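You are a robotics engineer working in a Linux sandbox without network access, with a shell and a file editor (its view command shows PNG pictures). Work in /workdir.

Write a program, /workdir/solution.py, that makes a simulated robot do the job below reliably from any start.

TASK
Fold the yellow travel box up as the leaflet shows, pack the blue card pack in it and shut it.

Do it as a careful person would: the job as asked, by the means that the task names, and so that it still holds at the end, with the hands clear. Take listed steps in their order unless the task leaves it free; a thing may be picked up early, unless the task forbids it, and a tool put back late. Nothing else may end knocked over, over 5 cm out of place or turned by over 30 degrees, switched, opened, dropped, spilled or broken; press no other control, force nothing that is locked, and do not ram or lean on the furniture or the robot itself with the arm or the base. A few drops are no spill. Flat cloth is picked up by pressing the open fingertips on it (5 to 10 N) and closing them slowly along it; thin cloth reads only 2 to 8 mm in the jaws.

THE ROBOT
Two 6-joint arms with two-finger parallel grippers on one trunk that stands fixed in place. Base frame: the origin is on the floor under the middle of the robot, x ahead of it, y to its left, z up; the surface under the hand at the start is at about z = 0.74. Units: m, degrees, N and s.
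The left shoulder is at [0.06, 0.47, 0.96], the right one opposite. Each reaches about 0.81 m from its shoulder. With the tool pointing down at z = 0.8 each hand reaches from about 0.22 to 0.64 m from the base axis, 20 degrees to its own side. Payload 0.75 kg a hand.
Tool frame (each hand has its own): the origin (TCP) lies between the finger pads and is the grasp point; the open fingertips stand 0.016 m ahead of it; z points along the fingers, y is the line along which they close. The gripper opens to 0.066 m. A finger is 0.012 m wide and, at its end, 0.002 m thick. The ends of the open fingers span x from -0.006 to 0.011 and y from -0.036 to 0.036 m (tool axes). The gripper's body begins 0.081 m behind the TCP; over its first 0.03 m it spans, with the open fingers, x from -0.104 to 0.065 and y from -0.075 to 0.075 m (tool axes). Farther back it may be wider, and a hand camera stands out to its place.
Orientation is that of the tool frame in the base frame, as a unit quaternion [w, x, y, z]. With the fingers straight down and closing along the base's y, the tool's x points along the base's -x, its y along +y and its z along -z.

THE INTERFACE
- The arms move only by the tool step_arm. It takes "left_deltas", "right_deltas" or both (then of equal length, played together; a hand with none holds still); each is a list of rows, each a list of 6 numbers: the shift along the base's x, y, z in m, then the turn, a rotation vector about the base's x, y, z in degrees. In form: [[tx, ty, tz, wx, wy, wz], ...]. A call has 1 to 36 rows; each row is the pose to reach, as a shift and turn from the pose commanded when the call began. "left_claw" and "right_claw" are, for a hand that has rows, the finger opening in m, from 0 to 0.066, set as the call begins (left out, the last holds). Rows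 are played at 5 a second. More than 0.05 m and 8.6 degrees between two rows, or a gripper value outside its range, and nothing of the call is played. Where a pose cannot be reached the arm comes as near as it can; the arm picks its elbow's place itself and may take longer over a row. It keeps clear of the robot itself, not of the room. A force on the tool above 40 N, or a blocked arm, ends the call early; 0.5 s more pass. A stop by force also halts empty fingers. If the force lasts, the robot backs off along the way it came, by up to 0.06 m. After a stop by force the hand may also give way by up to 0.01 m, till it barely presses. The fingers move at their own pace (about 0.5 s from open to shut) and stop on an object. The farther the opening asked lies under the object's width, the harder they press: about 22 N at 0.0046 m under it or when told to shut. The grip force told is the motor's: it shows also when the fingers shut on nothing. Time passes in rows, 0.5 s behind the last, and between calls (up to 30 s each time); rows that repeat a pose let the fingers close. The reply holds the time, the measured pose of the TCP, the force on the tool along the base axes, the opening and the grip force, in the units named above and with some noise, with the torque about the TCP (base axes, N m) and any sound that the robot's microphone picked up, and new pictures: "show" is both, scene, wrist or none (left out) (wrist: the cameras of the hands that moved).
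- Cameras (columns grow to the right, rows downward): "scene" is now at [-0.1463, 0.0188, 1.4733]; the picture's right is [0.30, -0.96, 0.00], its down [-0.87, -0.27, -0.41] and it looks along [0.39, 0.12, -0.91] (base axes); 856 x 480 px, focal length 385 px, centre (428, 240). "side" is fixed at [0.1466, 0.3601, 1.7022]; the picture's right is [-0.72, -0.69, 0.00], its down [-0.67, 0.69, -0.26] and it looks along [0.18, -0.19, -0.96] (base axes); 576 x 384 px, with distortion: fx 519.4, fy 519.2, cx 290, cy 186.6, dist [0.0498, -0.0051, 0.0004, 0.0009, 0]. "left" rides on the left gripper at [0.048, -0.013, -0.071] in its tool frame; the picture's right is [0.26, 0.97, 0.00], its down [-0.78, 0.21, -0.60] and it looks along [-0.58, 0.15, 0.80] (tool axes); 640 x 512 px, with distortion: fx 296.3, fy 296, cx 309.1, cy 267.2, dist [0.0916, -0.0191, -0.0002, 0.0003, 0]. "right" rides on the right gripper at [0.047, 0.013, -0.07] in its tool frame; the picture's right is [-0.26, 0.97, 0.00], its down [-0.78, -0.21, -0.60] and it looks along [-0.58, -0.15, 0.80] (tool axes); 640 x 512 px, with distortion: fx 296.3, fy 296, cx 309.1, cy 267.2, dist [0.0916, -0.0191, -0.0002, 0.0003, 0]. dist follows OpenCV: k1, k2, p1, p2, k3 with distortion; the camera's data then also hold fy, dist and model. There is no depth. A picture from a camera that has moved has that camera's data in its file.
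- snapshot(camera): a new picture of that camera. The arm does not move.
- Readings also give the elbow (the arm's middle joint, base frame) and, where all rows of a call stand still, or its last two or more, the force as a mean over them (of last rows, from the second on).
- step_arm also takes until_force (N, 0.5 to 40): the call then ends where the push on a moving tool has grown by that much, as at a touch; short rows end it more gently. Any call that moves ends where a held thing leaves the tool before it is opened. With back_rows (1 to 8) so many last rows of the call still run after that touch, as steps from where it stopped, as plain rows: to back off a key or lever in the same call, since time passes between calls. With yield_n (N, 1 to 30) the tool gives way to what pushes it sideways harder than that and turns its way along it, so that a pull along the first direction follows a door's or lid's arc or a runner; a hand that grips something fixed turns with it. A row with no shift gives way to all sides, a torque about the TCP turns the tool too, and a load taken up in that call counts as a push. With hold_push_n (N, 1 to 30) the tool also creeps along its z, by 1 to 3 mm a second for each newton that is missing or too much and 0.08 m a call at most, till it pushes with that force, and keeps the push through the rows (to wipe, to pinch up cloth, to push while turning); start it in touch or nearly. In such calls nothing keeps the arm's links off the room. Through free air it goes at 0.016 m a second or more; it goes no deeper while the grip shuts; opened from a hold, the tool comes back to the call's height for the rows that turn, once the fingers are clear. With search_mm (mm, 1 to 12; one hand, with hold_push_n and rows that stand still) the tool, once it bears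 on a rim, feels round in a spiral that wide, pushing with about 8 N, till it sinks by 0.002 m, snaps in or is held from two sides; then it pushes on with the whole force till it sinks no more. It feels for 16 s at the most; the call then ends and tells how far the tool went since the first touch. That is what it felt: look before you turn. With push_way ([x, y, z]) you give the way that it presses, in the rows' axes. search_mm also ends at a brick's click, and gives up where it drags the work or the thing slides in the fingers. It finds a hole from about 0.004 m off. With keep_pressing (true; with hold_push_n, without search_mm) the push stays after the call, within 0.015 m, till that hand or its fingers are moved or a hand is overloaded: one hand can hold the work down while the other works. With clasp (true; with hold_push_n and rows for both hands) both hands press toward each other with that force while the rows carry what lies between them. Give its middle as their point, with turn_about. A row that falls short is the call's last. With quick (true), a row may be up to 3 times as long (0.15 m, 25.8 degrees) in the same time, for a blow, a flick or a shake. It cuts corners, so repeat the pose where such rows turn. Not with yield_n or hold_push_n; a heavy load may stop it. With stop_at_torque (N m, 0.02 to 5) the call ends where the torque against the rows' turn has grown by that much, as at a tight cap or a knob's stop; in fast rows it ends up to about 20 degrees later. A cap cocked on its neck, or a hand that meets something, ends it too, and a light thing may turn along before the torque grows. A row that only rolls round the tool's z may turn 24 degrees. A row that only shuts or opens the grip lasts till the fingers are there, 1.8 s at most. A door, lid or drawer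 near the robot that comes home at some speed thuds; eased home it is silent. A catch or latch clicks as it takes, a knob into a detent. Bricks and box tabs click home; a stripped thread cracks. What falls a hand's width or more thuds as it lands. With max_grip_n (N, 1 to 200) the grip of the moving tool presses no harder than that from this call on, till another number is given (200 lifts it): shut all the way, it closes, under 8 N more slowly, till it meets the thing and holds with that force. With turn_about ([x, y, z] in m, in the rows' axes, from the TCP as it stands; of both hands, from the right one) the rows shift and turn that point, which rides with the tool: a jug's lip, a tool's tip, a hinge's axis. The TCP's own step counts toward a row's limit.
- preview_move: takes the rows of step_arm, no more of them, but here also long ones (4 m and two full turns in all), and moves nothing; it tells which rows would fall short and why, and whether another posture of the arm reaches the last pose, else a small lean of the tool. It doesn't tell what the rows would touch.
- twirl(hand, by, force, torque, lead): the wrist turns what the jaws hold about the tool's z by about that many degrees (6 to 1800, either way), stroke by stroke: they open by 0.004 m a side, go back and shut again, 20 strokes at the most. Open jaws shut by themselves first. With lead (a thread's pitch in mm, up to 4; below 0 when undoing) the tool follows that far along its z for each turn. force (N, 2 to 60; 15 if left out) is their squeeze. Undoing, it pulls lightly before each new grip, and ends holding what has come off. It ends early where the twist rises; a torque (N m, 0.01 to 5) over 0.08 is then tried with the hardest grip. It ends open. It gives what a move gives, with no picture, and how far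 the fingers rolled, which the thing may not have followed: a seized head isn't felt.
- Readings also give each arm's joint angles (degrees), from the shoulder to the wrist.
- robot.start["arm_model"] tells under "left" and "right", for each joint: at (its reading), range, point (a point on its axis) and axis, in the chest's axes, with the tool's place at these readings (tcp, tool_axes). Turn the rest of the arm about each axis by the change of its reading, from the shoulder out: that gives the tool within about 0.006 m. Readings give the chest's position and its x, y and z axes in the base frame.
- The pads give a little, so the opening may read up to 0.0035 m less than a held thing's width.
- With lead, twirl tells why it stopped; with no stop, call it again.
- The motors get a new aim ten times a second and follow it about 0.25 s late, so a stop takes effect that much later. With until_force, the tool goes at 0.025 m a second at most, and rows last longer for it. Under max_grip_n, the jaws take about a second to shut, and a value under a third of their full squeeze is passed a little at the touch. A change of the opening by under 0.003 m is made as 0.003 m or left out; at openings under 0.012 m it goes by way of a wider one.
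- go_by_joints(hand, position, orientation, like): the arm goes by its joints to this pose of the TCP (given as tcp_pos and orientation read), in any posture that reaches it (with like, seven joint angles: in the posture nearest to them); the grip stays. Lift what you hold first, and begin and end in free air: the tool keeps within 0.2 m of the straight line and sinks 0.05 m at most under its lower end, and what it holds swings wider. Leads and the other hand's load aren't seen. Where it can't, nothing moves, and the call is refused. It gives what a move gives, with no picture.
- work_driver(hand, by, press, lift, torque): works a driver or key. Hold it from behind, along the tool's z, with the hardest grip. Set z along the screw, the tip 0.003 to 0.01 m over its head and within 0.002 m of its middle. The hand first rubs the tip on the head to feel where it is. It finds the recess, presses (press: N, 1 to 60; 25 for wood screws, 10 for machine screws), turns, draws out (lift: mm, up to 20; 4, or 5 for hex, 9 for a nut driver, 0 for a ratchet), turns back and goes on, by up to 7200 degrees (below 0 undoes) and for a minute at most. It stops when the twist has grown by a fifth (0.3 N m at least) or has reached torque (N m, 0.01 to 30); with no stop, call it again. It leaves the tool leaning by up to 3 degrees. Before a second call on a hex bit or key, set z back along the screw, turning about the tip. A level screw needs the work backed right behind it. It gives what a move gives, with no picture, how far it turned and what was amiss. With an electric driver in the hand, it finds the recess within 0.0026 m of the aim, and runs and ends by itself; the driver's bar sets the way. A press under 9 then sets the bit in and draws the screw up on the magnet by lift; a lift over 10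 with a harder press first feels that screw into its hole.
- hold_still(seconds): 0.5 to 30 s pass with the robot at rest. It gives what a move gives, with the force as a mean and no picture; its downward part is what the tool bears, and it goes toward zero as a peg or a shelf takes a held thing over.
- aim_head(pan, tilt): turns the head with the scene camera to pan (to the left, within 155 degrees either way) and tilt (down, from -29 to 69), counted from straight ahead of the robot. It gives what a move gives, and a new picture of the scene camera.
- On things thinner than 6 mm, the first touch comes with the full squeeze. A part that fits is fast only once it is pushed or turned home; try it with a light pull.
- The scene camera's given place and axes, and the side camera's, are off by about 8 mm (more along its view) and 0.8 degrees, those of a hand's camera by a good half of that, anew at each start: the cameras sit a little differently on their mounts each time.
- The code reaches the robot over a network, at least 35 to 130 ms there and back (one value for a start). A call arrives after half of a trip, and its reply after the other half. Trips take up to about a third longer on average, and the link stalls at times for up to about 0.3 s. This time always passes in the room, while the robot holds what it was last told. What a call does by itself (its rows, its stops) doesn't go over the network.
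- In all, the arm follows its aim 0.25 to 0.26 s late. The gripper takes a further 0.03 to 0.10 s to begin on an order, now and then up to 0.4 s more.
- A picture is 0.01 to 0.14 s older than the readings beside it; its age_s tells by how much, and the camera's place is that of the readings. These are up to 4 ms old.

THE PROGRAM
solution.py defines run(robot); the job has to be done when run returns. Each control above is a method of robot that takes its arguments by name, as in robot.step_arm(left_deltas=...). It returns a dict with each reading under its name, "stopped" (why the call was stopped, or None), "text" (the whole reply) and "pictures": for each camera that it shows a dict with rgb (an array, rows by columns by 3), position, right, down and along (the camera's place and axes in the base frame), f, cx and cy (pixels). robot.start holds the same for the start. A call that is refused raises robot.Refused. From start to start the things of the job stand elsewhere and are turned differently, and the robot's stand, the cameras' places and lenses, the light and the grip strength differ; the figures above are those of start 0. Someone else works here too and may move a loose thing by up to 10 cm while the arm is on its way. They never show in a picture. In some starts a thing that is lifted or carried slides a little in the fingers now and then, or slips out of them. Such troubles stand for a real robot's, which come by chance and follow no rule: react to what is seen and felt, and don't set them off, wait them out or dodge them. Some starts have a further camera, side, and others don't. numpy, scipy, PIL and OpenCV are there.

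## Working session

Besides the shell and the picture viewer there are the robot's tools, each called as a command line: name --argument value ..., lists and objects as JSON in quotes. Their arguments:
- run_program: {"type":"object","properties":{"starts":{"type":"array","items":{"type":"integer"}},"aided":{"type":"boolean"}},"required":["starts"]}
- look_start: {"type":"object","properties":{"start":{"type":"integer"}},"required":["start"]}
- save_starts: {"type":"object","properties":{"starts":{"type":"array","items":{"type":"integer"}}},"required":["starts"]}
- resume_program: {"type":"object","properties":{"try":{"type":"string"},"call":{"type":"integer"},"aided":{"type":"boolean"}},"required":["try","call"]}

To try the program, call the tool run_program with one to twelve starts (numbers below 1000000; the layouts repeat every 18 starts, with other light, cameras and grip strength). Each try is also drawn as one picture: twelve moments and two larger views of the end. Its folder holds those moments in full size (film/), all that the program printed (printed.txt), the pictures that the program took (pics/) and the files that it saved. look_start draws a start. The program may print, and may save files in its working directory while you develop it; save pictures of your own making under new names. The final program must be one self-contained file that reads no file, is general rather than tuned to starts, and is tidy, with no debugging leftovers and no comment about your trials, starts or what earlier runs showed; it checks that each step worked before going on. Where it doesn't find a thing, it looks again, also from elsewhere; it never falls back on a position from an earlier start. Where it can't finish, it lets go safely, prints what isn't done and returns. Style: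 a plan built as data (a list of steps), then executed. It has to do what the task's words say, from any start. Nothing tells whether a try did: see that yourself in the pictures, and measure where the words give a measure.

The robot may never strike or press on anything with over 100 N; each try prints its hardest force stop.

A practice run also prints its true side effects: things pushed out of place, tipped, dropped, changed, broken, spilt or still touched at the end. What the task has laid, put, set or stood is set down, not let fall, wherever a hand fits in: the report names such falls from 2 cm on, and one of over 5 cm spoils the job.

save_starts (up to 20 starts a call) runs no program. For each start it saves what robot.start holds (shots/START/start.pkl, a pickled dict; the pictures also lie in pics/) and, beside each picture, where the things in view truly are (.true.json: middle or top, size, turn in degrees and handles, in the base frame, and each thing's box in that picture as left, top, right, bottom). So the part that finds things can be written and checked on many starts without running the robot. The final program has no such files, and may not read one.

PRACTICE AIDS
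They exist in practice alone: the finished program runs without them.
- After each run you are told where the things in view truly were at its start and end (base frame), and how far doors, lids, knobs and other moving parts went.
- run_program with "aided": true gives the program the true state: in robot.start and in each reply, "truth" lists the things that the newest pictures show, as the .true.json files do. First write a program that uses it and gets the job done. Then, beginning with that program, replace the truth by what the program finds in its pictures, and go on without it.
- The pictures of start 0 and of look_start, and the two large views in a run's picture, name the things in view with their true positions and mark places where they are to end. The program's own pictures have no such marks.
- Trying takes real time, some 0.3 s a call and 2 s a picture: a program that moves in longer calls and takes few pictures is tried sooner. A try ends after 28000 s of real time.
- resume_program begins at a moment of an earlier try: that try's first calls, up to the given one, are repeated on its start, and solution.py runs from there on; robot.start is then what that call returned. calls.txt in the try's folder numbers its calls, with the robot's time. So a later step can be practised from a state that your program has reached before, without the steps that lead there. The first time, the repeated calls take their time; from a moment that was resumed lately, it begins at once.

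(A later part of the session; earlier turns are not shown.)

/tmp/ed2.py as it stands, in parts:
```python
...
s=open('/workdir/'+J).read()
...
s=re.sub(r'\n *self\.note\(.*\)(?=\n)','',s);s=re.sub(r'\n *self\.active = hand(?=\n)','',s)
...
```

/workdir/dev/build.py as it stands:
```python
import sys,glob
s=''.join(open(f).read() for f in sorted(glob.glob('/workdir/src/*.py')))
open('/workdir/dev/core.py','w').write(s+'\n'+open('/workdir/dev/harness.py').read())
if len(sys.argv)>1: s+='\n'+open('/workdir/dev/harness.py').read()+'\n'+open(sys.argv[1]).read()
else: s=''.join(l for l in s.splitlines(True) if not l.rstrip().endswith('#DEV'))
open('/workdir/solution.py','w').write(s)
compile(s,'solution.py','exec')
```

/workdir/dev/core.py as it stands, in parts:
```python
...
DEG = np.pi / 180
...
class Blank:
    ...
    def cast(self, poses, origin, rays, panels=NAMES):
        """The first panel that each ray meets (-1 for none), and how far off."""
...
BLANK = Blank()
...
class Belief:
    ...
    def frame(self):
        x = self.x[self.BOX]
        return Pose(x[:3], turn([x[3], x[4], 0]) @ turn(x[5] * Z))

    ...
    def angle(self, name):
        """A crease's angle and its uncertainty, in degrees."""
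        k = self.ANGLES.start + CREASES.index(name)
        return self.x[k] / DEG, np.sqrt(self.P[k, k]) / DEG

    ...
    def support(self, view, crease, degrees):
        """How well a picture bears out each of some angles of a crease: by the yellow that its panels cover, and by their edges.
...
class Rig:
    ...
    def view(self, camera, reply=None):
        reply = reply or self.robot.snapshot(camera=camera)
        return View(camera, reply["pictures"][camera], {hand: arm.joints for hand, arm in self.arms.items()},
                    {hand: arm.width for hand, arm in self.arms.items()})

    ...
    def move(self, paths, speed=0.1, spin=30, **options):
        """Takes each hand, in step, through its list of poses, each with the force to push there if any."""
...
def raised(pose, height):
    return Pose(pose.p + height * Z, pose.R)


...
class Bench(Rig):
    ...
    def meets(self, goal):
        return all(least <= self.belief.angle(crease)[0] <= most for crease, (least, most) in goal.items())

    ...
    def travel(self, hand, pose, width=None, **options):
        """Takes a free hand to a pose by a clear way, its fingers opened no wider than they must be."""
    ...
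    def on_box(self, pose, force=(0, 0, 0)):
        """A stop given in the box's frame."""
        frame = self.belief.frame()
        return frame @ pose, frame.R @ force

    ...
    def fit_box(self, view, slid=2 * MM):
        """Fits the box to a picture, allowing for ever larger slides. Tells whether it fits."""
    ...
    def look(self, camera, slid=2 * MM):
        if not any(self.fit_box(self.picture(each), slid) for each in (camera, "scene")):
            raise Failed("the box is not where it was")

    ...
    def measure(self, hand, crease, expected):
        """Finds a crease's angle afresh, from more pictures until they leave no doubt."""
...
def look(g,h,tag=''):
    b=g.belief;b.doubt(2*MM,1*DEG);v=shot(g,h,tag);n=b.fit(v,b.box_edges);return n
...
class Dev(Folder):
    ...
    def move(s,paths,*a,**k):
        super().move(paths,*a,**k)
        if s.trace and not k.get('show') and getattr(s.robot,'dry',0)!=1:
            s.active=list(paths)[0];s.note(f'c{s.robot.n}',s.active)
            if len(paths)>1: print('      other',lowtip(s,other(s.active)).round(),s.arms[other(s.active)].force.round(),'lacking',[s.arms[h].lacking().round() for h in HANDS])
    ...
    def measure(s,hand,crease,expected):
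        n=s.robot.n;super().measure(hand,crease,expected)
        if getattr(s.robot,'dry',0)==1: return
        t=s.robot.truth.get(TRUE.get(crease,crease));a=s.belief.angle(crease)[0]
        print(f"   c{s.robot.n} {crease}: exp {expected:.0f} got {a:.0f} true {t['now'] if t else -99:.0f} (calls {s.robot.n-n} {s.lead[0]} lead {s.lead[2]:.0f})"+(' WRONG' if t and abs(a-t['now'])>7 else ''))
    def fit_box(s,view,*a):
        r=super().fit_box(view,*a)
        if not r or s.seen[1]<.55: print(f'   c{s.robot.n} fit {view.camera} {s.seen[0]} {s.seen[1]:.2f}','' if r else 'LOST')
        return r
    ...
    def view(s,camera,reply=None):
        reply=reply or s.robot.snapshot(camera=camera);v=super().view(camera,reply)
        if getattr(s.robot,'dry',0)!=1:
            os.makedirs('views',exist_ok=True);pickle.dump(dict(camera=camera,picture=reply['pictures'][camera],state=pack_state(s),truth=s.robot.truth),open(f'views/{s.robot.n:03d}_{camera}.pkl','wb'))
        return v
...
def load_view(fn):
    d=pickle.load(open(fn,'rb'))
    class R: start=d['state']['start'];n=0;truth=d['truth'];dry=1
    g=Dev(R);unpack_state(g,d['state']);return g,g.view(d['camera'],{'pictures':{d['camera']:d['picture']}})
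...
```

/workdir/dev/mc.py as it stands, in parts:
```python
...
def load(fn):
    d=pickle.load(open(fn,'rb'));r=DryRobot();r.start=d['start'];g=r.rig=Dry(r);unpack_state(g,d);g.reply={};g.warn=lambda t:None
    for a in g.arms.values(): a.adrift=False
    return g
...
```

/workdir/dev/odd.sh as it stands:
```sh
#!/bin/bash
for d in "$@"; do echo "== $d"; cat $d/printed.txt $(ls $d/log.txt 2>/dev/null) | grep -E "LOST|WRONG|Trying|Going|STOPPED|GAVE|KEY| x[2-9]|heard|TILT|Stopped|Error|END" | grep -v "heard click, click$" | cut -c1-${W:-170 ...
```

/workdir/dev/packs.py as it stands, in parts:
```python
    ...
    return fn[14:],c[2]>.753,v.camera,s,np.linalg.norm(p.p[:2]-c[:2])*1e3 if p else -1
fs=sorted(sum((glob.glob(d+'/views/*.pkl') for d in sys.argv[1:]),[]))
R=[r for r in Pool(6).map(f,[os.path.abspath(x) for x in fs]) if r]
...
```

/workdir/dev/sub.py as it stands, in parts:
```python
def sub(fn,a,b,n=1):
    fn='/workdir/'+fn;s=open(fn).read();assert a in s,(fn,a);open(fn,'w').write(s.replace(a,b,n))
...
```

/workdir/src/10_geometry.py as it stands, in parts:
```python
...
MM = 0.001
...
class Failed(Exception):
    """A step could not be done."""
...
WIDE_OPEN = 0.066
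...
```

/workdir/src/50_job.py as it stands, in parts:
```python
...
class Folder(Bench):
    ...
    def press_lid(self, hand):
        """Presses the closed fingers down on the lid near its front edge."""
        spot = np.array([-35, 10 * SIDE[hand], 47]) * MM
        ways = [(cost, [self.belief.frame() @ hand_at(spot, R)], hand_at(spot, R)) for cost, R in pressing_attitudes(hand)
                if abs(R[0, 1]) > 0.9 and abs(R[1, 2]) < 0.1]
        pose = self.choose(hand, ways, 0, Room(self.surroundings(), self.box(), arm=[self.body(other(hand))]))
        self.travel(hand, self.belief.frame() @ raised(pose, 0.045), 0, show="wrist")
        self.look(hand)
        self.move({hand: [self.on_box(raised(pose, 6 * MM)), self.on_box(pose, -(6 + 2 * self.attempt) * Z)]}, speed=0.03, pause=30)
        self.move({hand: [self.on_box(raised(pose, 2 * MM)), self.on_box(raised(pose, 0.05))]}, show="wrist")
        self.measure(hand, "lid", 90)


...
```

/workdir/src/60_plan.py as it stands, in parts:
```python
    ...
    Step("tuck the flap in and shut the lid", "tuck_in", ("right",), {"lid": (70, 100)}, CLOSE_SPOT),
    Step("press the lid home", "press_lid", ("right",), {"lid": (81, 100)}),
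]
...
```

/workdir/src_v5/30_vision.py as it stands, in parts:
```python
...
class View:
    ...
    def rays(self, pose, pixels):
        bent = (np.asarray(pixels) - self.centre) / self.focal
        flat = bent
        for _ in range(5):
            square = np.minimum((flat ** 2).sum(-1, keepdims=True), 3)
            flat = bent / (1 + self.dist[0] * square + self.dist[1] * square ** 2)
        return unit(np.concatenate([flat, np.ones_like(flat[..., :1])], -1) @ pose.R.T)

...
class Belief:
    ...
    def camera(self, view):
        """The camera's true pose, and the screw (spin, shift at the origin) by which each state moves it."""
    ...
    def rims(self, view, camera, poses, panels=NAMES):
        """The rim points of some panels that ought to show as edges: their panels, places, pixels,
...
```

```bash
cd /workdir; dev/odd.sh runs/099_start*; tail -22 runs/099_start66/log.txt | cut -c1-170; cat /tmp/mc/a.txt
```

```text
== runs/099_start56
   c122 left back ear: exp 89 got 100 true 91 (calls 1 scene lead 8) WRONG
   c359 right wing: exp 86 got 79 true 86 (calls 1 scene lead 10) WRONG
   c389 lid: exp 90 got 82 true 91 (calls 3 right lead 6) WRONG
END box [0.359, 0.029, 0.741] 4 t0 lbe=90 lfe=90 li=91 lo=89 lt=88 lw=89 lid=91 rbe=90 rfe=90 ri=90 ro=89 rt=89 rw=89
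== runs/099_start58
   c99 fit left 10 0.27 LOST
END box [0.356, 0.026, 0.741] 3 t0 lbe=90 lfe=90 li=91 lo=89 lt=88 lw=90 lid=91 rbe=90 rfe=90 ri=91 ro=89 rt=88 rw=90
== runs/099_start60
   c143 right back ear: exp 89 got 100 true 91 (calls 0 right lead 9) WRONG
   c277 fit right 13 0.24 LOST
   c391 lid: exp 90 got 81 true 91 (calls 0 right lead 10) WRONG
END box [0.355, 0.014, 0.741] 0 t0 front=89 lbe=90 lfe=90 li=91 lo=89 lt=88 lw=90 lid=91 rbe=90 ri=91 ro=89 rt=88 rw=90
== runs/099_start61
   c19 fit left 24 0.36 LOST
#2 c16 square the blank up x2: box 323 63 -1
   c117 fit left 128 0.42 LOST
#9 c99 crease the front wall x2: box 414 28 -4 back=59 lfe=-12 rfe=-12
Trying to fold the left back ear in: the left hand has no room to work.
   c169 left back ear: exp -10 got -2 true -10 (calls 2 scene lead 9) WRONG
#12 c162 fold the left back ear i x2: box 420 29 -5 front=79 back=83 lid=6 lfe=93 lbe=94 lw=19(12!) rfe=-12 rbe=-10
END box [0.358, 0.017, 0.741] 4 t0 front=89 lbe=90 lfe=90 li=91 lo=89 lt=88 lw=89 lid=91 rbe=90 ri=92 ro=89 rt=88 rw=90
== runs/099_start66
GAVE UP the robot could not press the lid home
#2 c16 square the blank up x2: box 336 68 0
   c161 right back ear: exp 89 got 99 true 91 (calls 3 right lead 17) WRONG
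   c409 lid: exp 90 got 78 true 91 (calls 0 right lead 11) WRONG
   c417 lid: exp 90 got 76 true 91 (calls 3 right lead 19) WRONG
   c425 lid: exp 90 got 77 true 92 (calls 3 right lead 27) WRONG
   c433 lid: exp 90 got 74 true 92 (calls 3 right lead 9) WRONG
   c438 lid: exp 90 got 68 true 92 (calls 0 right lead 9) WRONG
#34 c409 press the lid home x4: box 358 19 4 lid=92(68!) tuck=88(97!) lt=88 li=92 lw=89
GAVE UP the robot could not press the lid home
END box [0.358, 0.019, 0.741] 4 t0 back=91 front=89 lbe=90 lfe=90 li=92 lt=88 lw=89 lid=92 ri=89 ro=89 rt=90 rw=90 tf=88
== runs/099_start68
#4 c33 tip a wing up as a handl x2: box 345 69 -2 lw=26
   c408 lid: exp 90 got 79 true 91 (calls 2 right lead 9) WRONG
   c410 fit right 27 0.36 LOST
   c414 lid: exp 90 got 82 true 91 (calls 0 right lead 8) WRONG
END box [0.356, 0.001, 0.741] 2 t0 front=89 lbe=90 lfe=90 li=92 lo=89 lt=88 lw=89 lid=91 rbe=90 ri=92 ro=89 rt=87 rw=91
   c333 right wing: exp 45 got 45 true 45 (calls 0 right lead 12)
#28 c320 bend the right wing in x1: box 361 32 1 lid=-22 li=92 lw=16 rw=45
   c348 left wing: exp 45 got 46 true 44 (calls 0 left lead 15)
#29 c333 bend the left wing in x1: box 361 32 1 lid=-21 li=92 lw=44 rw=45
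   c364 left wing: exp 86 got 85 true 85 (calls 3 left lead 15)
#30 c348 crease the left wing x1: box 360 17 3 lid=-22 lt=88 li=92 lw=85
   c382 right wing: exp 86 got 93 true 90 (calls 3 right lead 15)
#31 c364 crease the right wing x1: box 360 18 3 lid=-21 tuck=47 lt=88 li=92 lw=85
   c393 lid: exp 28 got 31 true 32 (calls 0 right lead 97)
#32 c382 lower the lid with the w x1: box 363 17 3 lid=32 tuck=43 lt=88 lw=85
   c409 lid: exp 90 got 78 true 91 (calls 0 right lead 11) WRONG
#33 c393 tuck the flap in and shu x1: box 357 18 4 lid=91(78!) lt=88 li=92 lw=89
   c417 lid: exp 90 got 76 true 91 (calls 3 right lead 19) WRONG
   c422 fit right 40 0.55 
   c425 lid: exp 90 got 77 true 92 (calls 3 right lead 27) WRONG
   c427 fit right 27 0.38 
   c433 lid: exp 90 got 74 true 92 (calls 3 right lead 9) WRONG
   c435 fit right 34 0.51 
   c438 lid: exp 90 got 68 true 92 (calls 0 right lead 9) WRONG
#34 c409 press the lid home x4: box 358 19 4 lid=92(68!) tuck=88(97!) lt=88 li=92 lw=89
GAVE UP the robot could not press the lid home
END box [0.358, 0.019, 0.741] 4 t0 back=91 front=89 lbe=90 lfe=90 li=92 lt=88 lw=89 lid=92 ri=89 ro=89 rt=90 rw=90 tf=88
4 tip a wing up as a handle {0: 24} 257s
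5 raise the back wall {0: 24} 60s
7 raise the back wall clear of the leaflet {'met': 19, 0: 5} 8s
   9 4 090_start51/ck_09.pkl 1x the left hand has no room to work ['plan_lift', 'choose']
9 crease the front wall {0: 23, 1: 1} 545s
10 crease the back wall {0: 24} 70s
11 fold the left front ear in {0: 24} 143s
   12 1 090_start46/ck_12.pkl 1x the left hand has no room to work ['choose', 'choose']
   12 19 090_start51/ck_12.pkl 1x the left hand has no room to work ['choose', 'choose']
   12 22 090_start47/ck_12.pkl 1x the left hand has no room to work ['choose', 'choose']
12 fold the left back ear in {0: 21, 1: 3} 54s
13 fold the right front ear in {0: 24} 107s
14 fold the right back ear in {0: 24} 27s
```

```bash
cd /workdir; ls runs/099_start66/views | tail -18 | tr '\n' ' '; cat dev/vw.py; S=.66 python3 dev/vw.py /tmp/a.png 3 099_start66:409 099_start66:414 099_start66:415 099_start66:416 099_start66:417 099_start66:425; sed -n 1,351p src/30_vision.py | grep -n "def \|^class "
```

```text
393_right.pkl 395_left.pkl 397_right.pkl 409_right.pkl 411_right.pkl 414_right.pkl 415_scene.pkl 417_right.pkl 419_right.pkl 422_right.pkl 423_scene.pkl 425_right.pkl 427_right.pkl 430_right.pkl 431_scene.pkl 433_right.pkl 435_right.pkl 438_right.pkl """vw.py out.png cols viewfiles... : belief overlay (as before the fit; F=1 after)"""
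import sys;sys.path.insert(0,'/workdir/dev')
from core import *
ims=[]
for fn in sys.argv[3:]:
    fn=glob.glob('/workdir/runs/'+fn.replace(':','/views/')+'*')[0]
    g,v=load_view(fn)
    if os.environ.get('T'): g.truths()
    if os.environ.get('F'): g.fit_box(v)
    im=overlay(g.belief,v) if not os.environ.get('RAW') else (255*(v.rgb/255.)**.7).astype(np.uint8)
    if v.camera=='scene':
        c=v.project(v.stated,g.belief.frame()([0.02,0,.05])).astype(int);x0=np.clip(c[0]-120,0,im.shape[1]-240);y0=np.clip(c[1]-96,0,im.shape[0]-192);im=cv2.resize(im[y0:y0+192,x0:x0+240],(640,512),interpolation=cv2.INTER_CUBIC)
    else: im=im[::-1,::-1].copy()
    s=float(os.environ.get('S',1));im=cv2.resize(im,None,fx=s,fy=s,interpolation=cv2.INTER_AREA)
    cv2.putText(im,fn.split('/')[3][4:]+' '+os.path.basename(fn)[:-4],(5,16),0,.5,(255,255,255),1);ims.append(im)
    print(os.path.basename(fn),g.errors(),'seen',getattr(g,'seen',None))
sheet(ims,sys.argv[1],int(sys.argv[2]))
409_right.pkl box 357 18 4 lt=88 li=92 lw=89 seen (np.int64(83), np.float64(0.8217821782178217))
414_right.pkl box 357 18 4 lt=88 li=92 lw=89 seen (np.int64(51), np.float64(0.6986301369863014))
415_scene.pkl box 357 18 4 lid=91(76!) lt=88 li=92 lw=89 seen (np.int64(56), np.float64(0.717948717948718))
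5:class View:
8:    def __init__(self, camera, picture, joints, widths):
24:    def project(self, pose, points):
30:    def rays(self, pose, pixels):
38:    def inside(self, pixels, margin=3):
41:    def across(self, pose, points, tangents):
50:def sample(image, pixels):
54:def find_steps(profiles, reach, usable=True):
65:def leeway(J, P, scale):
70:def lines_across(pixels, normals, reach):
75:def card_edges(view, pixels, normals, reach, bare):
87:def edge_strength(view, pixels, normals, bare):
97:def blocked(hulls, origin, rays):
108:def hull(corners, margin):
112:class Belief:
120:    def __init__(self, kinematics):
132:    def frame(self):
136:    def heading(self):
139:    def angles(self):
142:    def poses(self):
145:    def angle(self, name):
150:    def forget(self, k, value, spread):
155:    def expect(self, name, degrees, spread):
158:    def expect_all(self, angles):
162:    def place(self, x, y, yaw, spread, turned):
166:    def lock(self, *names):
172:    def doubt(self, spread, crept):
180:    def tool(self, hand, joints):
183:    def camera(self, view):
196:    def robot_hulls(self, view):
212:    def in_sight(self, view, pixels):
220:    def rims(self, view, camera, poses, panels=NAMES):
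243:    def box_edges(self, view, P, scale):
257:    def support(self, view, crease, degrees):
278:    def finger_edges(self, view, P, scale):
303:    def fit(self, view, edges):
328:def table_map(view, pose, height, cell):
336:def find_box(belief, view, headings):Traceback (most recent call last):
  File "/workdir/dev/vw.py", line 6, in <module>
    fn=glob.glob('/workdir/runs/'+fn.replace(':','/views/')+'*')[0]
       ~~~~~~~~~~~~~~~~~~~~~~~~~~~~~~~~~~~~~~~~~~~~~~~~~~~~~~~~~^^^
IndexError: list index out of range
```

View /tmp/a.png

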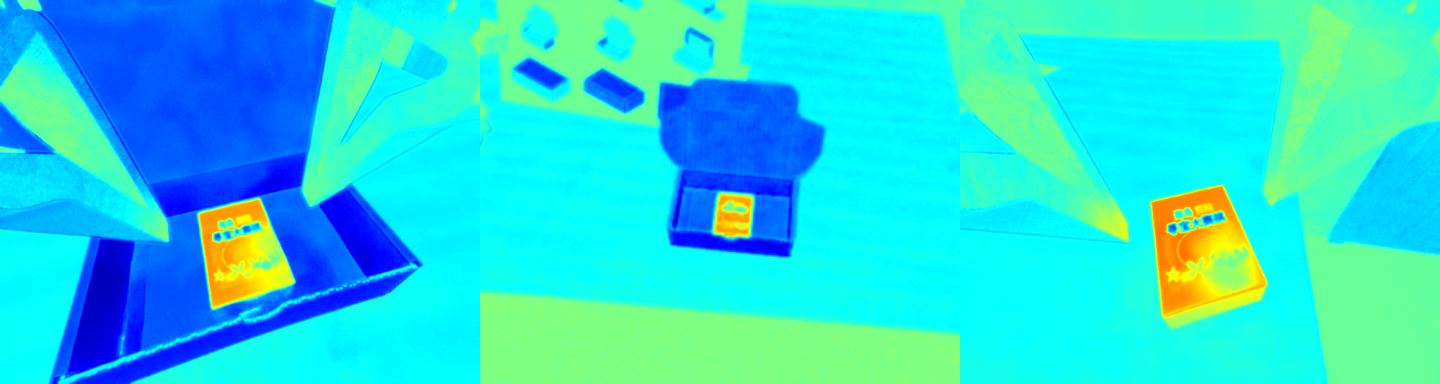

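```bash
cd /workdir; T=1 F=1 S=.66 python3 dev/vw.py /tmp/a.png 3 099_start66:409 099_start66:414 099_start66:415 099_start66:417 099_start66:425 099_start60:391; sed -n 5,326p src/30_vision.py | sed -n '46,92p;208,322p'
```

```text
409_right.pkl box 357 18 4 lt=88 li=92 seen (np.int64(151), np.float64(0.7743589743589744))
   c0 fit right 46 0.55 
414_right.pkl box 357 18 4 lt=88 li=92 seen (np.int64(46), np.float64(0.5476190476190477))
415_scene.pkl box 357 18 4 lt=88 li=92 seen (np.int64(103), np.float64(0.9363636363636364))
417_right.pkl box 357 18 4 lt=88 li=92 seen (np.int64(117), np.float64(0.9512195121951219))
425_right.pkl box 357 18 4 lid=92 lt=88 li=92 seen (np.int64(115), np.float64(0.9504132231404959))
391_right.pkl box 355 14 0 seen (np.int64(149), np.float64(0.7883597883597884))
def sample(image, pixels):
    return map_coordinates(image, [pixels[..., 1], pixels[..., 0]], order=1, mode="nearest")


def find_steps(profiles, reach, usable=True):
    """The strongest fall in each profile (half-pixel samples, centred): its offset in pixels and its size."""
    falls = (profiles[:, :-6] - profiles[:, 6:]) * usable
    offsets = (np.arange(falls.shape[1]) - (falls.shape[1] - 1) / 2) / 2
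    best = (falls * (np.abs(offsets) <= reach[:, None]) / (1 + (offsets / reach[:, None]) ** 2 / 2)).argmax(1)
    rows = np.arange(len(best))
    window = profiles[rows[:, None], best[:, None] + np.arange(7)]
    share = np.clip((window - window[:, -1:]) / (window[:, :1] - window[:, -1:] + 1e-9), 0, 1)
    return offsets[best] + (share.sum(1) - 3.5) / 2, falls[rows, best]


def leeway(J, P, scale):
    """How many pixels each edge may lie from where it is expected."""
    return np.clip(scale * np.sqrt(np.maximum(((J @ P) * J).sum(1), 0)) + 2, 2, 40)


def lines_across(pixels, normals, reach):
    span = np.ceil(reach.max(initial=0)) + 2
    return pixels[:, None] + normals[:, None] * np.arange(-span, span + 0.1, 0.5)[:, None]


def card_edges(view, pixels, normals, reach, bare):
    """How far out along each normal the card's edge shows, and whether it shows at all."""
    line = lines_across(pixels, normals, reach)
    yellow, light, bright = (sample(image, line) for image in (view.yellow, view.light, view.bright))
    seen = view.inside(line, 1)
    card = seen[:, :-6] & seen[:, 6:] & (yellow[:, :-6] > 0.3)
    miss, fall = find_steps(yellow, reach, card & (bright[:, 6:] > 25))
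    both = card & (yellow[:, 6:] > 0.3)
    (darker, down), (lighter, rise) = find_steps(light, reach, both), find_steps(-light, reach, both)
    return np.where(bare, miss, np.where(down > rise, darker, lighter)), np.where(bare, fall > 0.13, np.maximum(down, rise) > 0.07)


def edge_strength(view, pixels, normals, bare):
    """How plainly a card's edge shows at each pixel (0 to 1)."""
    line = pixels[:, None] + normals[:, None] * np.arange(-4, 4.1, 0.5)[:, None]
    yellow, light = sample(view.yellow, line), sample(view.light, line)
    against_table = (yellow[:, :-6] - yellow[:, 6:]) / 0.2
    against_card = np.abs(light[:, :-6] - light[:, 6:]) * (yellow[:, 6:] > 0.3) / 0.15
    strength = np.clip(np.where(bare[:, None], against_table, against_card), 0, 1) * (yellow[:, :-6] > 0.3)
    return (strength * np.exp(-np.arange(-2.5, 2.6, 0.5) ** 2 / 8)).max(1)


    def in_sight(self, view, pixels):
        """Which pixels lie in the picture and not on the robot."""
        if view.robot is None:
            camera = self.camera(view)[0]
            cells = np.moveaxis(np.mgrid[0:view.rgb.shape[0]:4, 0:view.rgb.shape[1]:4][::-1], 0, -1) + 1.5
            view.robot = blocked(self.robot_hulls(view), camera.p, view.rays(camera, cells)).astype(np.float32)
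        return view.inside(pixels) & (sample(view.robot, (pixels - 1.5) / 4) < 0.3)

    def rims(self, view, camera, poses, panels=NAMES):
        """The rim points of some panels that ought to show as edges: their panels, places, pixels,
        outward normals in the picture, pixels moved per metre, and whether no card lies behind them."""
        keep = np.flatnonzero(np.isin(BLANK.panel, [NAMES.index(name) for name in panels]))
        own, hinged = BLANK.panel[keep], BLANK.hinged[keep]
        axes, origins = np.array([poses[name].R for name in NAMES]), np.array([poses[name].p for name in NAMES])
        points = np.einsum("nij,nj->ni", axes[own], BLANK.point[keep]) + origins[own]
        outward, up = np.einsum("nij,nj->ni", axes[own], BLANK.normal[keep]), axes[own, :, 2]
        sight = unit(camera.p - points)
        points = points - up * (np.sign((sight * up).sum(1) * (sight * outward).sum(1)) * CARD / 2 * ~hinged)[:, None]
        pixels, normals, pull = view.across(camera, points, np.cross(up, outward))
        flip = np.sign((pull * outward).sum(1))[:, None]
        normals, pull = normals * flip, pull * flip
        beside = pixels[:, None] + normals[:, None] * np.array([-4, -2.5, 2.5, 4])[:, None]
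        clear = self.in_sight(view, beside[:, [0, 3]]).all(1) & (camera.inverse()(points)[:, 2] > 0.03) & (sample(view.blue, beside[:, 0]) < 0.18)
        label, reach = np.full((len(own), 4), -1), np.zeros((len(own), 4))
        label[clear], reach[clear] = BLANK.cast(poses, camera.p, view.rays(camera, beside[clear]))
        clear &= (label[:, :2] == own[:, None]).all(1) & (label[:, 2] == label[:, 3]) & (label[:, 2] != own)
        bare = label[:, 2] < 0
        creased = hinged & (np.abs((axes[label[:, 2], :, 2] * up).sum(1)) < 0.85)
        clear &= bare | creased | (~hinged & (reach[:, 2] > np.linalg.norm(points - camera.p, axis=1) + 6 * MM))
        return own[clear], points[clear], pixels[clear], normals[clear], pull[clear], bare[clear]

    def box_edges(self, view, P, scale):
        """How far the box's edges show from where they are expected, and how that hangs on the state."""
        (camera, screws), poses = self.camera(view), self.poses()
        own, points, pixels, normals, pull, bare = self.rims(view, camera, poses)
        J = -np.hstack([np.cross(points, pull), pull]) @ screws.T
        J[:, self.BOX] = np.hstack([pull, np.cross(points - poses["floor"].p, pull)])
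        for k, name in enumerate(CREASES):
            moved = np.isin(own, [NAMES.index(each) for each in moved_by(name)])
            axis, pivot = poses[name].R @ PANELS[name].axis, poses[name](PANELS[name].pivot)
            J[:, self.ANGLES.start + k] = moved * (np.cross(axis, points - pivot) * pull).sum(1)
        miss, found = card_edges(view, pixels, normals, leeway(J, P, scale), bare)
        noise = np.hypot(np.where(bare, 1.0, 2.0), 0.35 * MM * np.linalg.norm(pull, axis=1))
        return J, miss, noise, found, pixels + normals * miss[:, None]

    def support(self, view, crease, degrees):
        """How well a picture bears out each of some angles of a crease: by the yellow that its panels cover, and by their edges.
        Of the lid's edges only those against the room count, as its print looks like the others."""
        camera, poses, panels = self.camera(view)[0], self.poses(), moved_by(crease)
        middle = poses[crease](PANELS[crease].middle()) - camera.p
        step = max(1.5, 3.5 * MM * view.focal[0] / np.linalg.norm(middle))
        pixels = np.mgrid[0:view.rgb.shape[1]:step, 0:view.rgb.shape[0]:step].reshape(2, -1).T
        rays = view.rays(camera, pixels)
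        evidence = np.clip((sample(view.yellow, pixels) - 0.33) / 0.08, -1, 1) * np.clip((sample(view.bright, pixels) - 20) / 25, 0, 1)
        telling = (np.linalg.norm(np.cross(rays, middle), axis=1) < 0.24) & self.in_sight(view, pixels)
        others = [name for name in NAMES if name not in panels]
        telling[telling] = BLANK.cast(poses, camera.p, rays[telling], others)[0] < 0
        evidence, rays, scores = evidence[telling], rays[telling], []
        for angle in degrees:
            poses = fold(self.frame(), self.angles() | {crease: angle * DEG})
            _, _, pixels, normals, _, bare = self.rims(view, camera, poses, panels)
            edges = edge_strength(view, pixels, normals, bare) - np.where(bare, 0.55, 0.6)
            counts = np.where(bare, BLANK.cast(poses, camera.p, view.rays(camera, pixels - 2.5 * normals), others)[0] < 0, crease != "lid")
            scores.append(0.15 * evidence[BLANK.cast(poses, camera.p, rays, panels)[0] >= 0].sum() + edges[counts].sum())
        return np.array(scores)

    def finger_edges(self, view, P, scale):
        """The same for the outline of the camera's own open fingers."""
        camera, screws = self.camera(view)
        tool = self.tool(view.camera, view.joints[view.camera])
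        width, lines = view.widths[view.camera], []
        for sign in (1, -1):
            ends = [[finger_corner(back, side, face, sign, width) for back in (1 * MM, 36 * MM)]
                    for side, face in ((-1, 0), (1, 1))]
            ends.append([finger_corner(0, side, 0, sign, width) for side in (-1, 1)])
            middle = finger_corner(20 * MM, 1, 0, sign, width)
            for (a, b), count in zip(ends, (18, 18, 8)):
                lines += [(a + share * (b - a), b - a, middle) for share in np.linspace(0.1, 0.9, count)]
        points, tangents, middles = np.moveaxis(np.array(lines), 1, 0)
        points = tool(points)
        pixels, normals, pull = view.across(camera, points, unit(tangents) @ tool.R.T)
        flip = np.sign(((pixels - view.project(camera, tool(middles))) * normals).sum(1))[:, None]
        normals, pull = normals * flip, pull * flip
        J = np.zeros((len(points), len(self.x)))
        mount = self.MOUNT[view.camera]
        J[:, mount] = -np.hstack([np.cross(points, pull), pull]) @ screws[mount].T
        reach = leeway(J, P, scale)
        bright = sample(view.bright, lines_across(pixels, normals, reach))
        miss, rise = find_steps(-bright, reach, bright[:, :-6] < 90)
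        return J, miss, np.full(len(miss), 0.7), rise > 22, pixels + normals * miss[:, None]

    def fit(self, view, edges):
        """Takes in one picture. Tells for each edge point in view whether it shows where it is now expected."""
        slop = [0.6 * MM] * 3 + [0.15 * DEG] * 3 if view.camera in HANDS else [0.1 * MM] * 3 + [0.01 * DEG] * 3
        for k, spread in zip(range(self.SLOP.start, self.SLOP.stop), slop):
            self.forget(k, 0, spread)
        start, prior = self.x.copy(), self.P
        P = prior
        for narrow in (1, 0.6, 0.35, 0.2, 0.1, 0.03, 0, 0):
            J, miss, noise, found, pixels = edges(view, narrow ** 2 * prior + P * (narrow < 1), 2.5)
            target = miss + J @ (self.x - start)
            width = noise + narrow * np.sqrt(np.maximum(((J @ prior) * J).sum(1), 0))
            left = miss
            for _ in range(6):
                weight = found / (1 + (left / width) ** 2) ** 2 / (8 * noise ** 2)
                P = np.linalg.solve(np.eye(len(start)) + prior @ J.T @ (J * weight[:, None]), prior)
                step = P @ J.T @ (weight * target)
                left = target - J @ step
                width = np.maximum(noise, 0.8 * width)
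            self.x = start + step
        self.P = (P + P.T) / 2
        agree = found & (np.abs(left) < 1.5 * noise)
        view.matched = pixels[agree]  #DEV
        return agree
```

View /tmp/a.png

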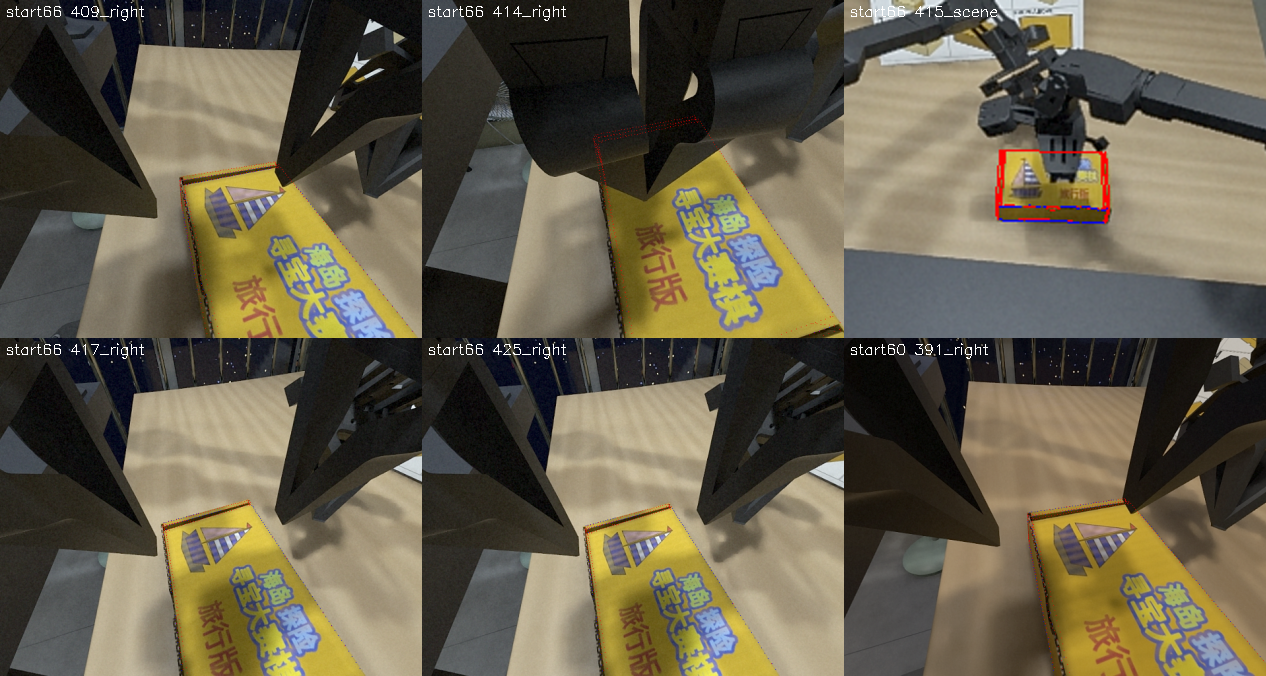

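```bash
cd /workdir; cat > dev/lid.py <<'EOF'
import sys;sys.path.insert(0,'/workdir/dev')
from core import *
import io,contextlib
fs=[]
for d in sorted(glob.glob('/workdir/runs/0[789]*')):
    for fn in sorted(glob.glob(d+'/views/*.pkl'))[-12:]:
        t=pickle.load(open(fn,'rb'))['truth'].get('lid')
        if t and t['now']>40: fs.append((fn,t['now']))
deg=np.arange(-46,130,2.)
for fn,t in fs:
    try: g,v=load_view(fn)
    except Exception: continue
    b=g.belief
    if abs(b.angle('lid')[0]-90)>1 or b.angle('lid')[1]<5.5*(1 if b.angle('lid')[1]>1 else DEG): continue
    with contextlib.redirect_stdout(io.StringIO()): g.fit_box(v)
    a=b.angle('lid')[0];s=b.support(v,'lid',deg)-np.minimum(((deg-90)/12)**2,3)
    print(fn[14:].replace('/views',''),'true %.0f fit %.0f peak %.0f'%(t,a,deg[s.argmax()]),(s-s.max())[[46,53,58,60,62,64,66,68,70]].round())
EOF
python3 dev/lid.py
```

```text
076_start13/450_right.pkl true 91 fit 93 peak 84 [-37. -21. -29. -24. -19.  -4.  -1.  -1.  -1.]
080_start1/398_right.pkl true 91 fit 90 peak 84 [-39. -25. -36. -32. -24.  -3.  -1.  -1.  -1.]
080_start5/441_right.pkl true 91 fit 90 peak 80 [-41. -26. -11. -10.  -4.  -1.  -7.  -7.  -7.]
080_start9/395_right.pkl true 91 fit 90 peak 82 [-41. -26. -34. -28. -19.   0.  -7.  -7.  -7.]
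080_start9/403_right.pkl true 91 fit 90 peak 84 [-10. -37. -37. -35. -32. -24.  -3. -14. -14.]
080_start9/407_right.pkl true 91 fit 90 peak 84 [ -9. -38. -38. -36. -33. -16.  -9. -16. -16.]
080_start9/411_right.pkl true 92 fit 90 peak 84 [-10. -38. -38. -36. -33. -17. -10. -16. -16.]
080_start9/415_right.pkl true 92 fit 90 peak 84 [-10. -38. -38. -36. -34. -11. -14. -17. -17.]
087_start39/434_right.pkl true 91 fit 90 peak 82 [-44. -31. -36. -29. -18.   0.  -6.  -6.  -6.]
087_start43/472_right.pkl true 91 fit 90 peak 80 [-44. -26. -18.  -9.  -0.  -5.  -7.  -7.  -7.]
090_start44/395_right.pkl true 91 fit 90 peak 84 [-42. -31. -37. -32. -23.  -1.  -4.  -4.  -4.]
090_start46/392_right.pkl true 91 fit 90 peak 82 [-46. -31. -29. -26. -16.   0.  -6.  -6.  -6.]
090_start47/402_right.pkl true 91 fit 90 peak 84 [-40. -29. -29. -21. -13.  -8.  -2.  -2.  -2.]
090_start51/427_right.pkl true 91 fit 90 peak 84 [-45. -30. -41. -36. -27.  -7.  -6.  -6.  -6.]
099_start56/386_right.pkl true 91 fit 90 peak 82 [-40. -24. -34. -29. -21.   0.  -5.  -4.  -4.]
099_start58/397_right.pkl true 91 fit 91 peak 84 [-44. -29. -37. -30. -21.  -1.  -4.  -4.  -4.]
099_start60/391_right.pkl true 91 fit 90 peak 80 [-50. -35. -10.  -6.  -2.  -6. -11. -10. -11.]
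099_start61/454_right.pkl true 91 fit 90 peak 82 [-33. -22. -29. -25. -11.   0.  -1.  -1.  -1.]
099_start66/422_right.pkl true 92 fit 90 peak 74 [-16. -13. -11.   0.  -5. -15. -13. -13. -13.]
099_start66/430_right.pkl true 92 fit 90 peak 76 [-16. -19. -21.  -4.  -1. -14. -13. -13. -14.]
099_start66/438_right.pkl true 92 fit 90 peak 68 [-12.  -3.  -0.  -5. -10. -10.  -9.  -9.  -9.]
099_start68/406_right.pkl true 91 fit 90 peak 78 [-34. -18.  -9.  -4.   0.  -1.  -1.  -1.  -1.]
099_start68/414_right.pkl true 91 fit 90 peak 82 [-17. -29. -32. -31. -22.   0. -14. -14. -14.]
```

```bash
cd /workdir; cat dev/reg.py; cat > /tmp/e.py <<'EOF'
import sys
sys.path.insert(0,'/workdir/dev')
from sub import *
fn='src/30_vision.py'
sub(fn,"_, _, pixels, normals, _, bare = self.rims(view, camera, poses, panels)","_, _, pixels, normals, pull, bare = self.rims(view, camera, poses, panels)")
sub(fn,"""            counts = np.where(bare, BLANK.cast(poses, camera.p, view.rays(camera, pixels - 2.5 * normals), others)[0] < 0, crease != "lid")
""","""            within = pixels - 2.5 * normals - 3 * MM * pull * (crease == "lid")
            counts = np.where(bare, BLANK.cast(poses, camera.p, view.rays(camera, within), others)[0] < 0, crease != "lid")
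""")
EOF
python3 /tmp/e.py; python3 dev/build.py; python3 dev/lid.py
```

```text
"""regression of measure() on saved views"""
import sys;sys.path.insert(0,'/workdir/dev')
from core import *
res=[]
for d in sys.argv[1:]:
    for l in open(d+'/printed.txt'):
        m=re.match(r'\s+c(\d+) (.*): exp (\S+) got (\S+) true (\S+) \(calls (\d+)',l)
        if not m: continue
        n,cr,e,got,t,k=m.groups();n,k=int(n),int(k);e,t=float(e),float(t)
        fns=[f for f in sorted(glob.glob(d+'/views/*')) if n-k<=int(os.path.basename(f)[:3])<=n]
        if t<-90 or not fns: continue
        g,v=load_view(fns[0]);vs=[load_view(f)[1] for f in fns];used=[]
        g.viewpoints=lambda h,c:[x.camera for x in vs];it=iter(vs)
        def pic(c): used.append(c);return next(it)
        g.picture=pic
        try: Folder.measure(g,'left',cr,e);a=g.belief.angle(cr)[0]
        except Failed: a=np.nan
        res.append(a-t)
        if not abs(a-t)<4 or g.lead[2]<8: print(d[5:],n,cr,'exp',e,'old',got,'new %.0f'%a,'true',t,len(used),'/',len(vs),'lead %.0f'%g.lead[2])
print(len(res),'rms %.1f'%np.sqrt(np.nanmean(np.square(res))))Traceback (most recent call last):
  File "/workdir/dev/lid.py", line 16, in <module>
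    a=b.angle('lid')[0];s=b.support(v,'lid',deg)-np.minimum(((deg-90)/12)**2,3)
                          ~~~~~~~~~^^^^^^^^^^^^^
  File "/workdir/dev/core.py", line 577, in support
    within = pixels - 2.5 * normals - 3 * MM * pull * (crease == "lid")
             ~~~~~~~~~~~~~~~~~~~~~~~^~~~~~~~~~~~~~~~~~~~~~~~~~~~~~~~~~~
ValueError: operands could not be broadcast together with shapes (36,2) (36,3) 
```

```bash
cd /workdir; python3 - <<'EOF'
import sys
sys.path.insert(0,'/workdir/dev')
from sub import *
sub('src/30_vision.py','within = pixels - 2.5 * normals - 3 * MM * pull * (crease == "lid")','within = pixels - normals * (2.5 + 3 * MM * np.linalg.norm(pull, axis=1, keepdims=True) * (crease == "lid"))')
EOF
python3 dev/build.py; python3 dev/lid.py; sed -i "s#open(d+'/printed.txt')#open(d+'/log.txt')#; s#if t<-90 or not fns#if t<-90 or not fns or cr!=os.environ.get('CR',cr)#" dev/reg.py; CR=lid python3 dev/reg.py runs/090_start* runs/099_start*
```

```text
076_start13/450_right.pkl true 91 fit 93 peak 84 [-36. -21. -13.  -9.  -4.  -1.  -1.  -0.  -1.]
080_start1/398_right.pkl true 91 fit 90 peak 90 [-38. -25. -17. -13.  -7.  -3.  -0.   0.  -0.]
080_start5/441_right.pkl true 91 fit 90 peak 82 [-34. -19.  -9.  -4.  -1.   0.  -0.  -0.  -0.]
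080_start9/395_right.pkl true 91 fit 90 peak 84 [-34. -19. -10.  -6.  -2.  -0.  -0.  -0.  -0.]
080_start9/403_right.pkl true 91 fit 90 peak 84 [ -5. -28. -28. -26. -23. -14.  -4.  -5.  -5.]
080_start9/407_right.pkl true 91 fit 90 peak 84 [ -3. -24. -24. -22. -19.  -3.  -1.  -2.  -3.]
080_start9/411_right.pkl true 92 fit 90 peak 84 [ -3. -24. -24. -21. -19.  -0.  -1.  -2.  -2.]
080_start9/415_right.pkl true 92 fit 90 peak 84 [ -3. -23. -23. -22. -19.  -0.  -1.  -2.  -2.]
087_start39/434_right.pkl true 91 fit 90 peak 84 [-38. -24. -14.  -9.  -4.  -0.  -0.  -0.  -0.]
087_start43/472_right.pkl true 91 fit 90 peak 90 [-38. -23. -15.  -7.  -3.  -1.  -0.   0.  -0.]
090_start44/395_right.pkl true 91 fit 90 peak 90 [-39. -25. -15. -11.  -5.  -1.  -0.   0.  -0.]
090_start46/392_right.pkl true 91 fit 90 peak 90 [-40. -24. -15. -10.  -6.  -1.  -0.   0.  -0.]
090_start47/402_right.pkl true 91 fit 90 peak 90 [-38. -25. -17. -11.  -5.  -1.  -0.   0.  -0.]
090_start51/427_right.pkl true 91 fit 90 peak 90 [-39. -25. -17. -12.  -5.  -2.  -0.   0.  -0.]
099_start56/386_right.pkl true 91 fit 90 peak 84 [-35. -20. -12.  -7.  -3.  -0.  -0.  -0.  -0.]
099_start58/397_right.pkl true 91 fit 91 peak 84 [-40. -25. -16. -11.  -5.  -2.  -0.  -0.  -0.]
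099_start60/391_right.pkl true 91 fit 90 peak 90 [-40. -24. -13.  -8.  -3.  -1.  -0.   0.  -0.]
099_start61/454_right.pkl true 91 fit 90 peak 90 [-32. -19. -25. -17.  -3.  -1.  -0.   0.  -0.]
099_start66/422_right.pkl true 92 fit 90 peak 74 [-8. -6. -3.  0. -4. -6. -5. -5. -5.]
099_start66/430_right.pkl true 92 fit 90 peak 74 [ -8. -11. -13.   0.  -3.  -5.  -5.  -5.  -5.]
099_start66/438_right.pkl true 92 fit 90 peak 90 [-3. -1. -0. -0. -1. -0. -0.  0. -0.]
099_start68/406_right.pkl true 91 fit 90 peak 80 [-33. -18.  -9.  -4.  -1.  -1.  -0.  -0.  -0.]
099_start68/414_right.pkl true 91 fit 90 peak 82 [ -5. -16. -19. -18. -11.   0.  -2.  -2.  -2.]
090_start44 398 lid exp 90.0 old 87 new 85 true 91.0 4 / 4 lead 2
090_start46 394 lid exp 90.0 old 86 new 91 true 91.0 3 / 3 lead 1
090_start47 405 lid exp 90.0 old 86 new 84 true 91.0 4 / 4 lead 3
   c0 fit scene 74 0.25 LOST
   c0 fit scene 35 0.23 LOST
   c0 fit left 8 0.18 LOST
   c0 fit left 4 0.10 LOST
   c0 fit scene 62 0.26 LOST
090_start48 426 lid exp 18.0 old 18 new nan true 16.0 3 / 3 lead 0
090_start51 204 lid exp -13.0 old -14 new -14 true -10.0 2 / 2 lead 36
090_start51 430 lid exp 90.0 old 87 new 86 true 91.0 4 / 4 lead 2
099_start56 164 lid exp -13.0 old -10 new -13 true -9.0 2 / 2 lead 72
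099_start56 389 lid exp 90.0 old 82 new 88 true 91.0 4 / 4 lead 2
099_start58 400 lid exp 90.0 old 87 new 87 true 91.0 4 / 4 lead 1
099_start60 391 lid exp 90.0 old 81 new 90 true 91.0 1 / 1 lead 1
099_start61 457 lid exp 90.0 old 90 new 86 true 91.0 4 / 4 lead 2
099_start66 409 lid exp 90.0 old 78 new 90 true 91.0 1 / 1 lead 1
099_start66 417 lid exp 90.0 old 76 new 76 true 91.0 1 / 3 lead 12
   c0 fit right 40 0.55 
099_start66 425 lid exp 90.0 old 77 new 77 true 92.0 3 / 3 lead 5
   c0 fit right 41 0.55 
099_start66 433 lid exp 90.0 old 74 new 74 true 92.0 3 / 3 lead 5
099_start66 438 lid exp 90.0 old 68 new 90 true 92.0 1 / 1 lead 0
099_start68 185 lid exp -13.0 old -16 new -16 true -10.0 2 / 2 lead 35
099_start68 408 lid exp 90.0 old 79 new 90 true 91.0 3 / 3 lead 1
099_start68 414 lid exp 90.0 old 82 new 82 true 91.0 1 / 1 lead 2
51 rms 4.9
```

```bash
cd /workdir; grep -n "^PACK" src/*.py; cat /tmp/mc/a.txt | tail -22
```

```text
src/35_things.py:3:PACK = block((-37, 37), (-27, 27), (0, 24))
src/50_job.py:19:PACK_SPOT = np.array([0.43, -0.29])
4 tip a wing up as a handle {0: 24} 257s
5 raise the back wall {0: 24} 60s
7 raise the back wall clear of the leaflet {'met': 19, 0: 5} 8s
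   9 4 090_start51/ck_09.pkl 1x the left hand has no room to work ['plan_lift', 'choose']
9 crease the front wall {0: 23, 1: 1} 545s
10 crease the back wall {0: 24} 70s
11 fold the left front ear in {0: 24} 143s
   12 1 090_start46/ck_12.pkl 1x the left hand has no room to work ['choose', 'choose']
   12 19 090_start51/ck_12.pkl 1x the left hand has no room to work ['choose', 'choose']
   12 22 090_start47/ck_12.pkl 1x the left hand has no room to work ['choose', 'choose']
12 fold the left back ear in {0: 21, 1: 3} 54s
13 fold the right front ear in {0: 24} 107s
14 fold the right back ear in {0: 24} 27s
```

```bash
cd /workdir; python3 - <<'EOF'
import sys
sys.path.insert(0,'/workdir/dev')
from sub import *
sub('src/50_job.py','''        self.move({hand: [self.on_box(raised(pose, 2 * MM)), self.on_box(raised(pose, 0.05))]}, show="wrist")
        self.measure(hand, "lid", 90)
''','''        self.move({hand: [self.on_box(raised(pose, 2 * MM)), self.on_box(raised(pose, 0.03))]})
        self.move({hand: [self.on_box(raised(pose, 0.07))]}, grip={hand: WIDE_OPEN}, pause=2, show="wrist")
        self.measure(hand, "lid", 90)
        if not self.meets({"lid": (77, 100)}):
            raise Failed("the lid stands ajar")
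''')
sub('src/50_job.py','"""Presses the closed fingers down on the lid near its front edge."""','"""Presses the closed fingers down on the lid near its front edge, and sees that it stays down."""')
sub('src/50_job.py','''        self.travel(hand, self.belief.frame() @ raised(pose, 0.045), 0, show="wrist")
        self.look(hand)
        self.move({hand: [self.on_box(raised(pose, 6 * MM)), self.on_box(pose, -(6''','''        self.travel(hand, self.belief.frame() @ raised(pose, 0.06), WIDE_OPEN, show="wrist")
        self.look(hand)
        self.move({hand: [self.on_box(raised(pose, 0.03))]}, grip={hand: 0}, pause=2)
        self.move({hand: [self.on_box(raised(pose, 6 * MM)), self.on_box(pose, -(6''')
sub('src/60_plan.py','''"press_lid", ("right",), {"lid": (81, 100)}),''','''"press_lid", ("right",), tries=3),''')
EOF
ps aux | grep mc.py | head -2; grep -n "^#3[34]" runs/099_start60/log.txt; dev/go.sh 099_start66/ck_34.pkl None
```

```text
agent    14213  0.0  0.0   4320  2628 ?        S    00:15   0:00 grep mc.py
62:#33 c375 tuck the flap in and shu x1: box 355 14 0 lid=91(81!)
resume at call 409
```

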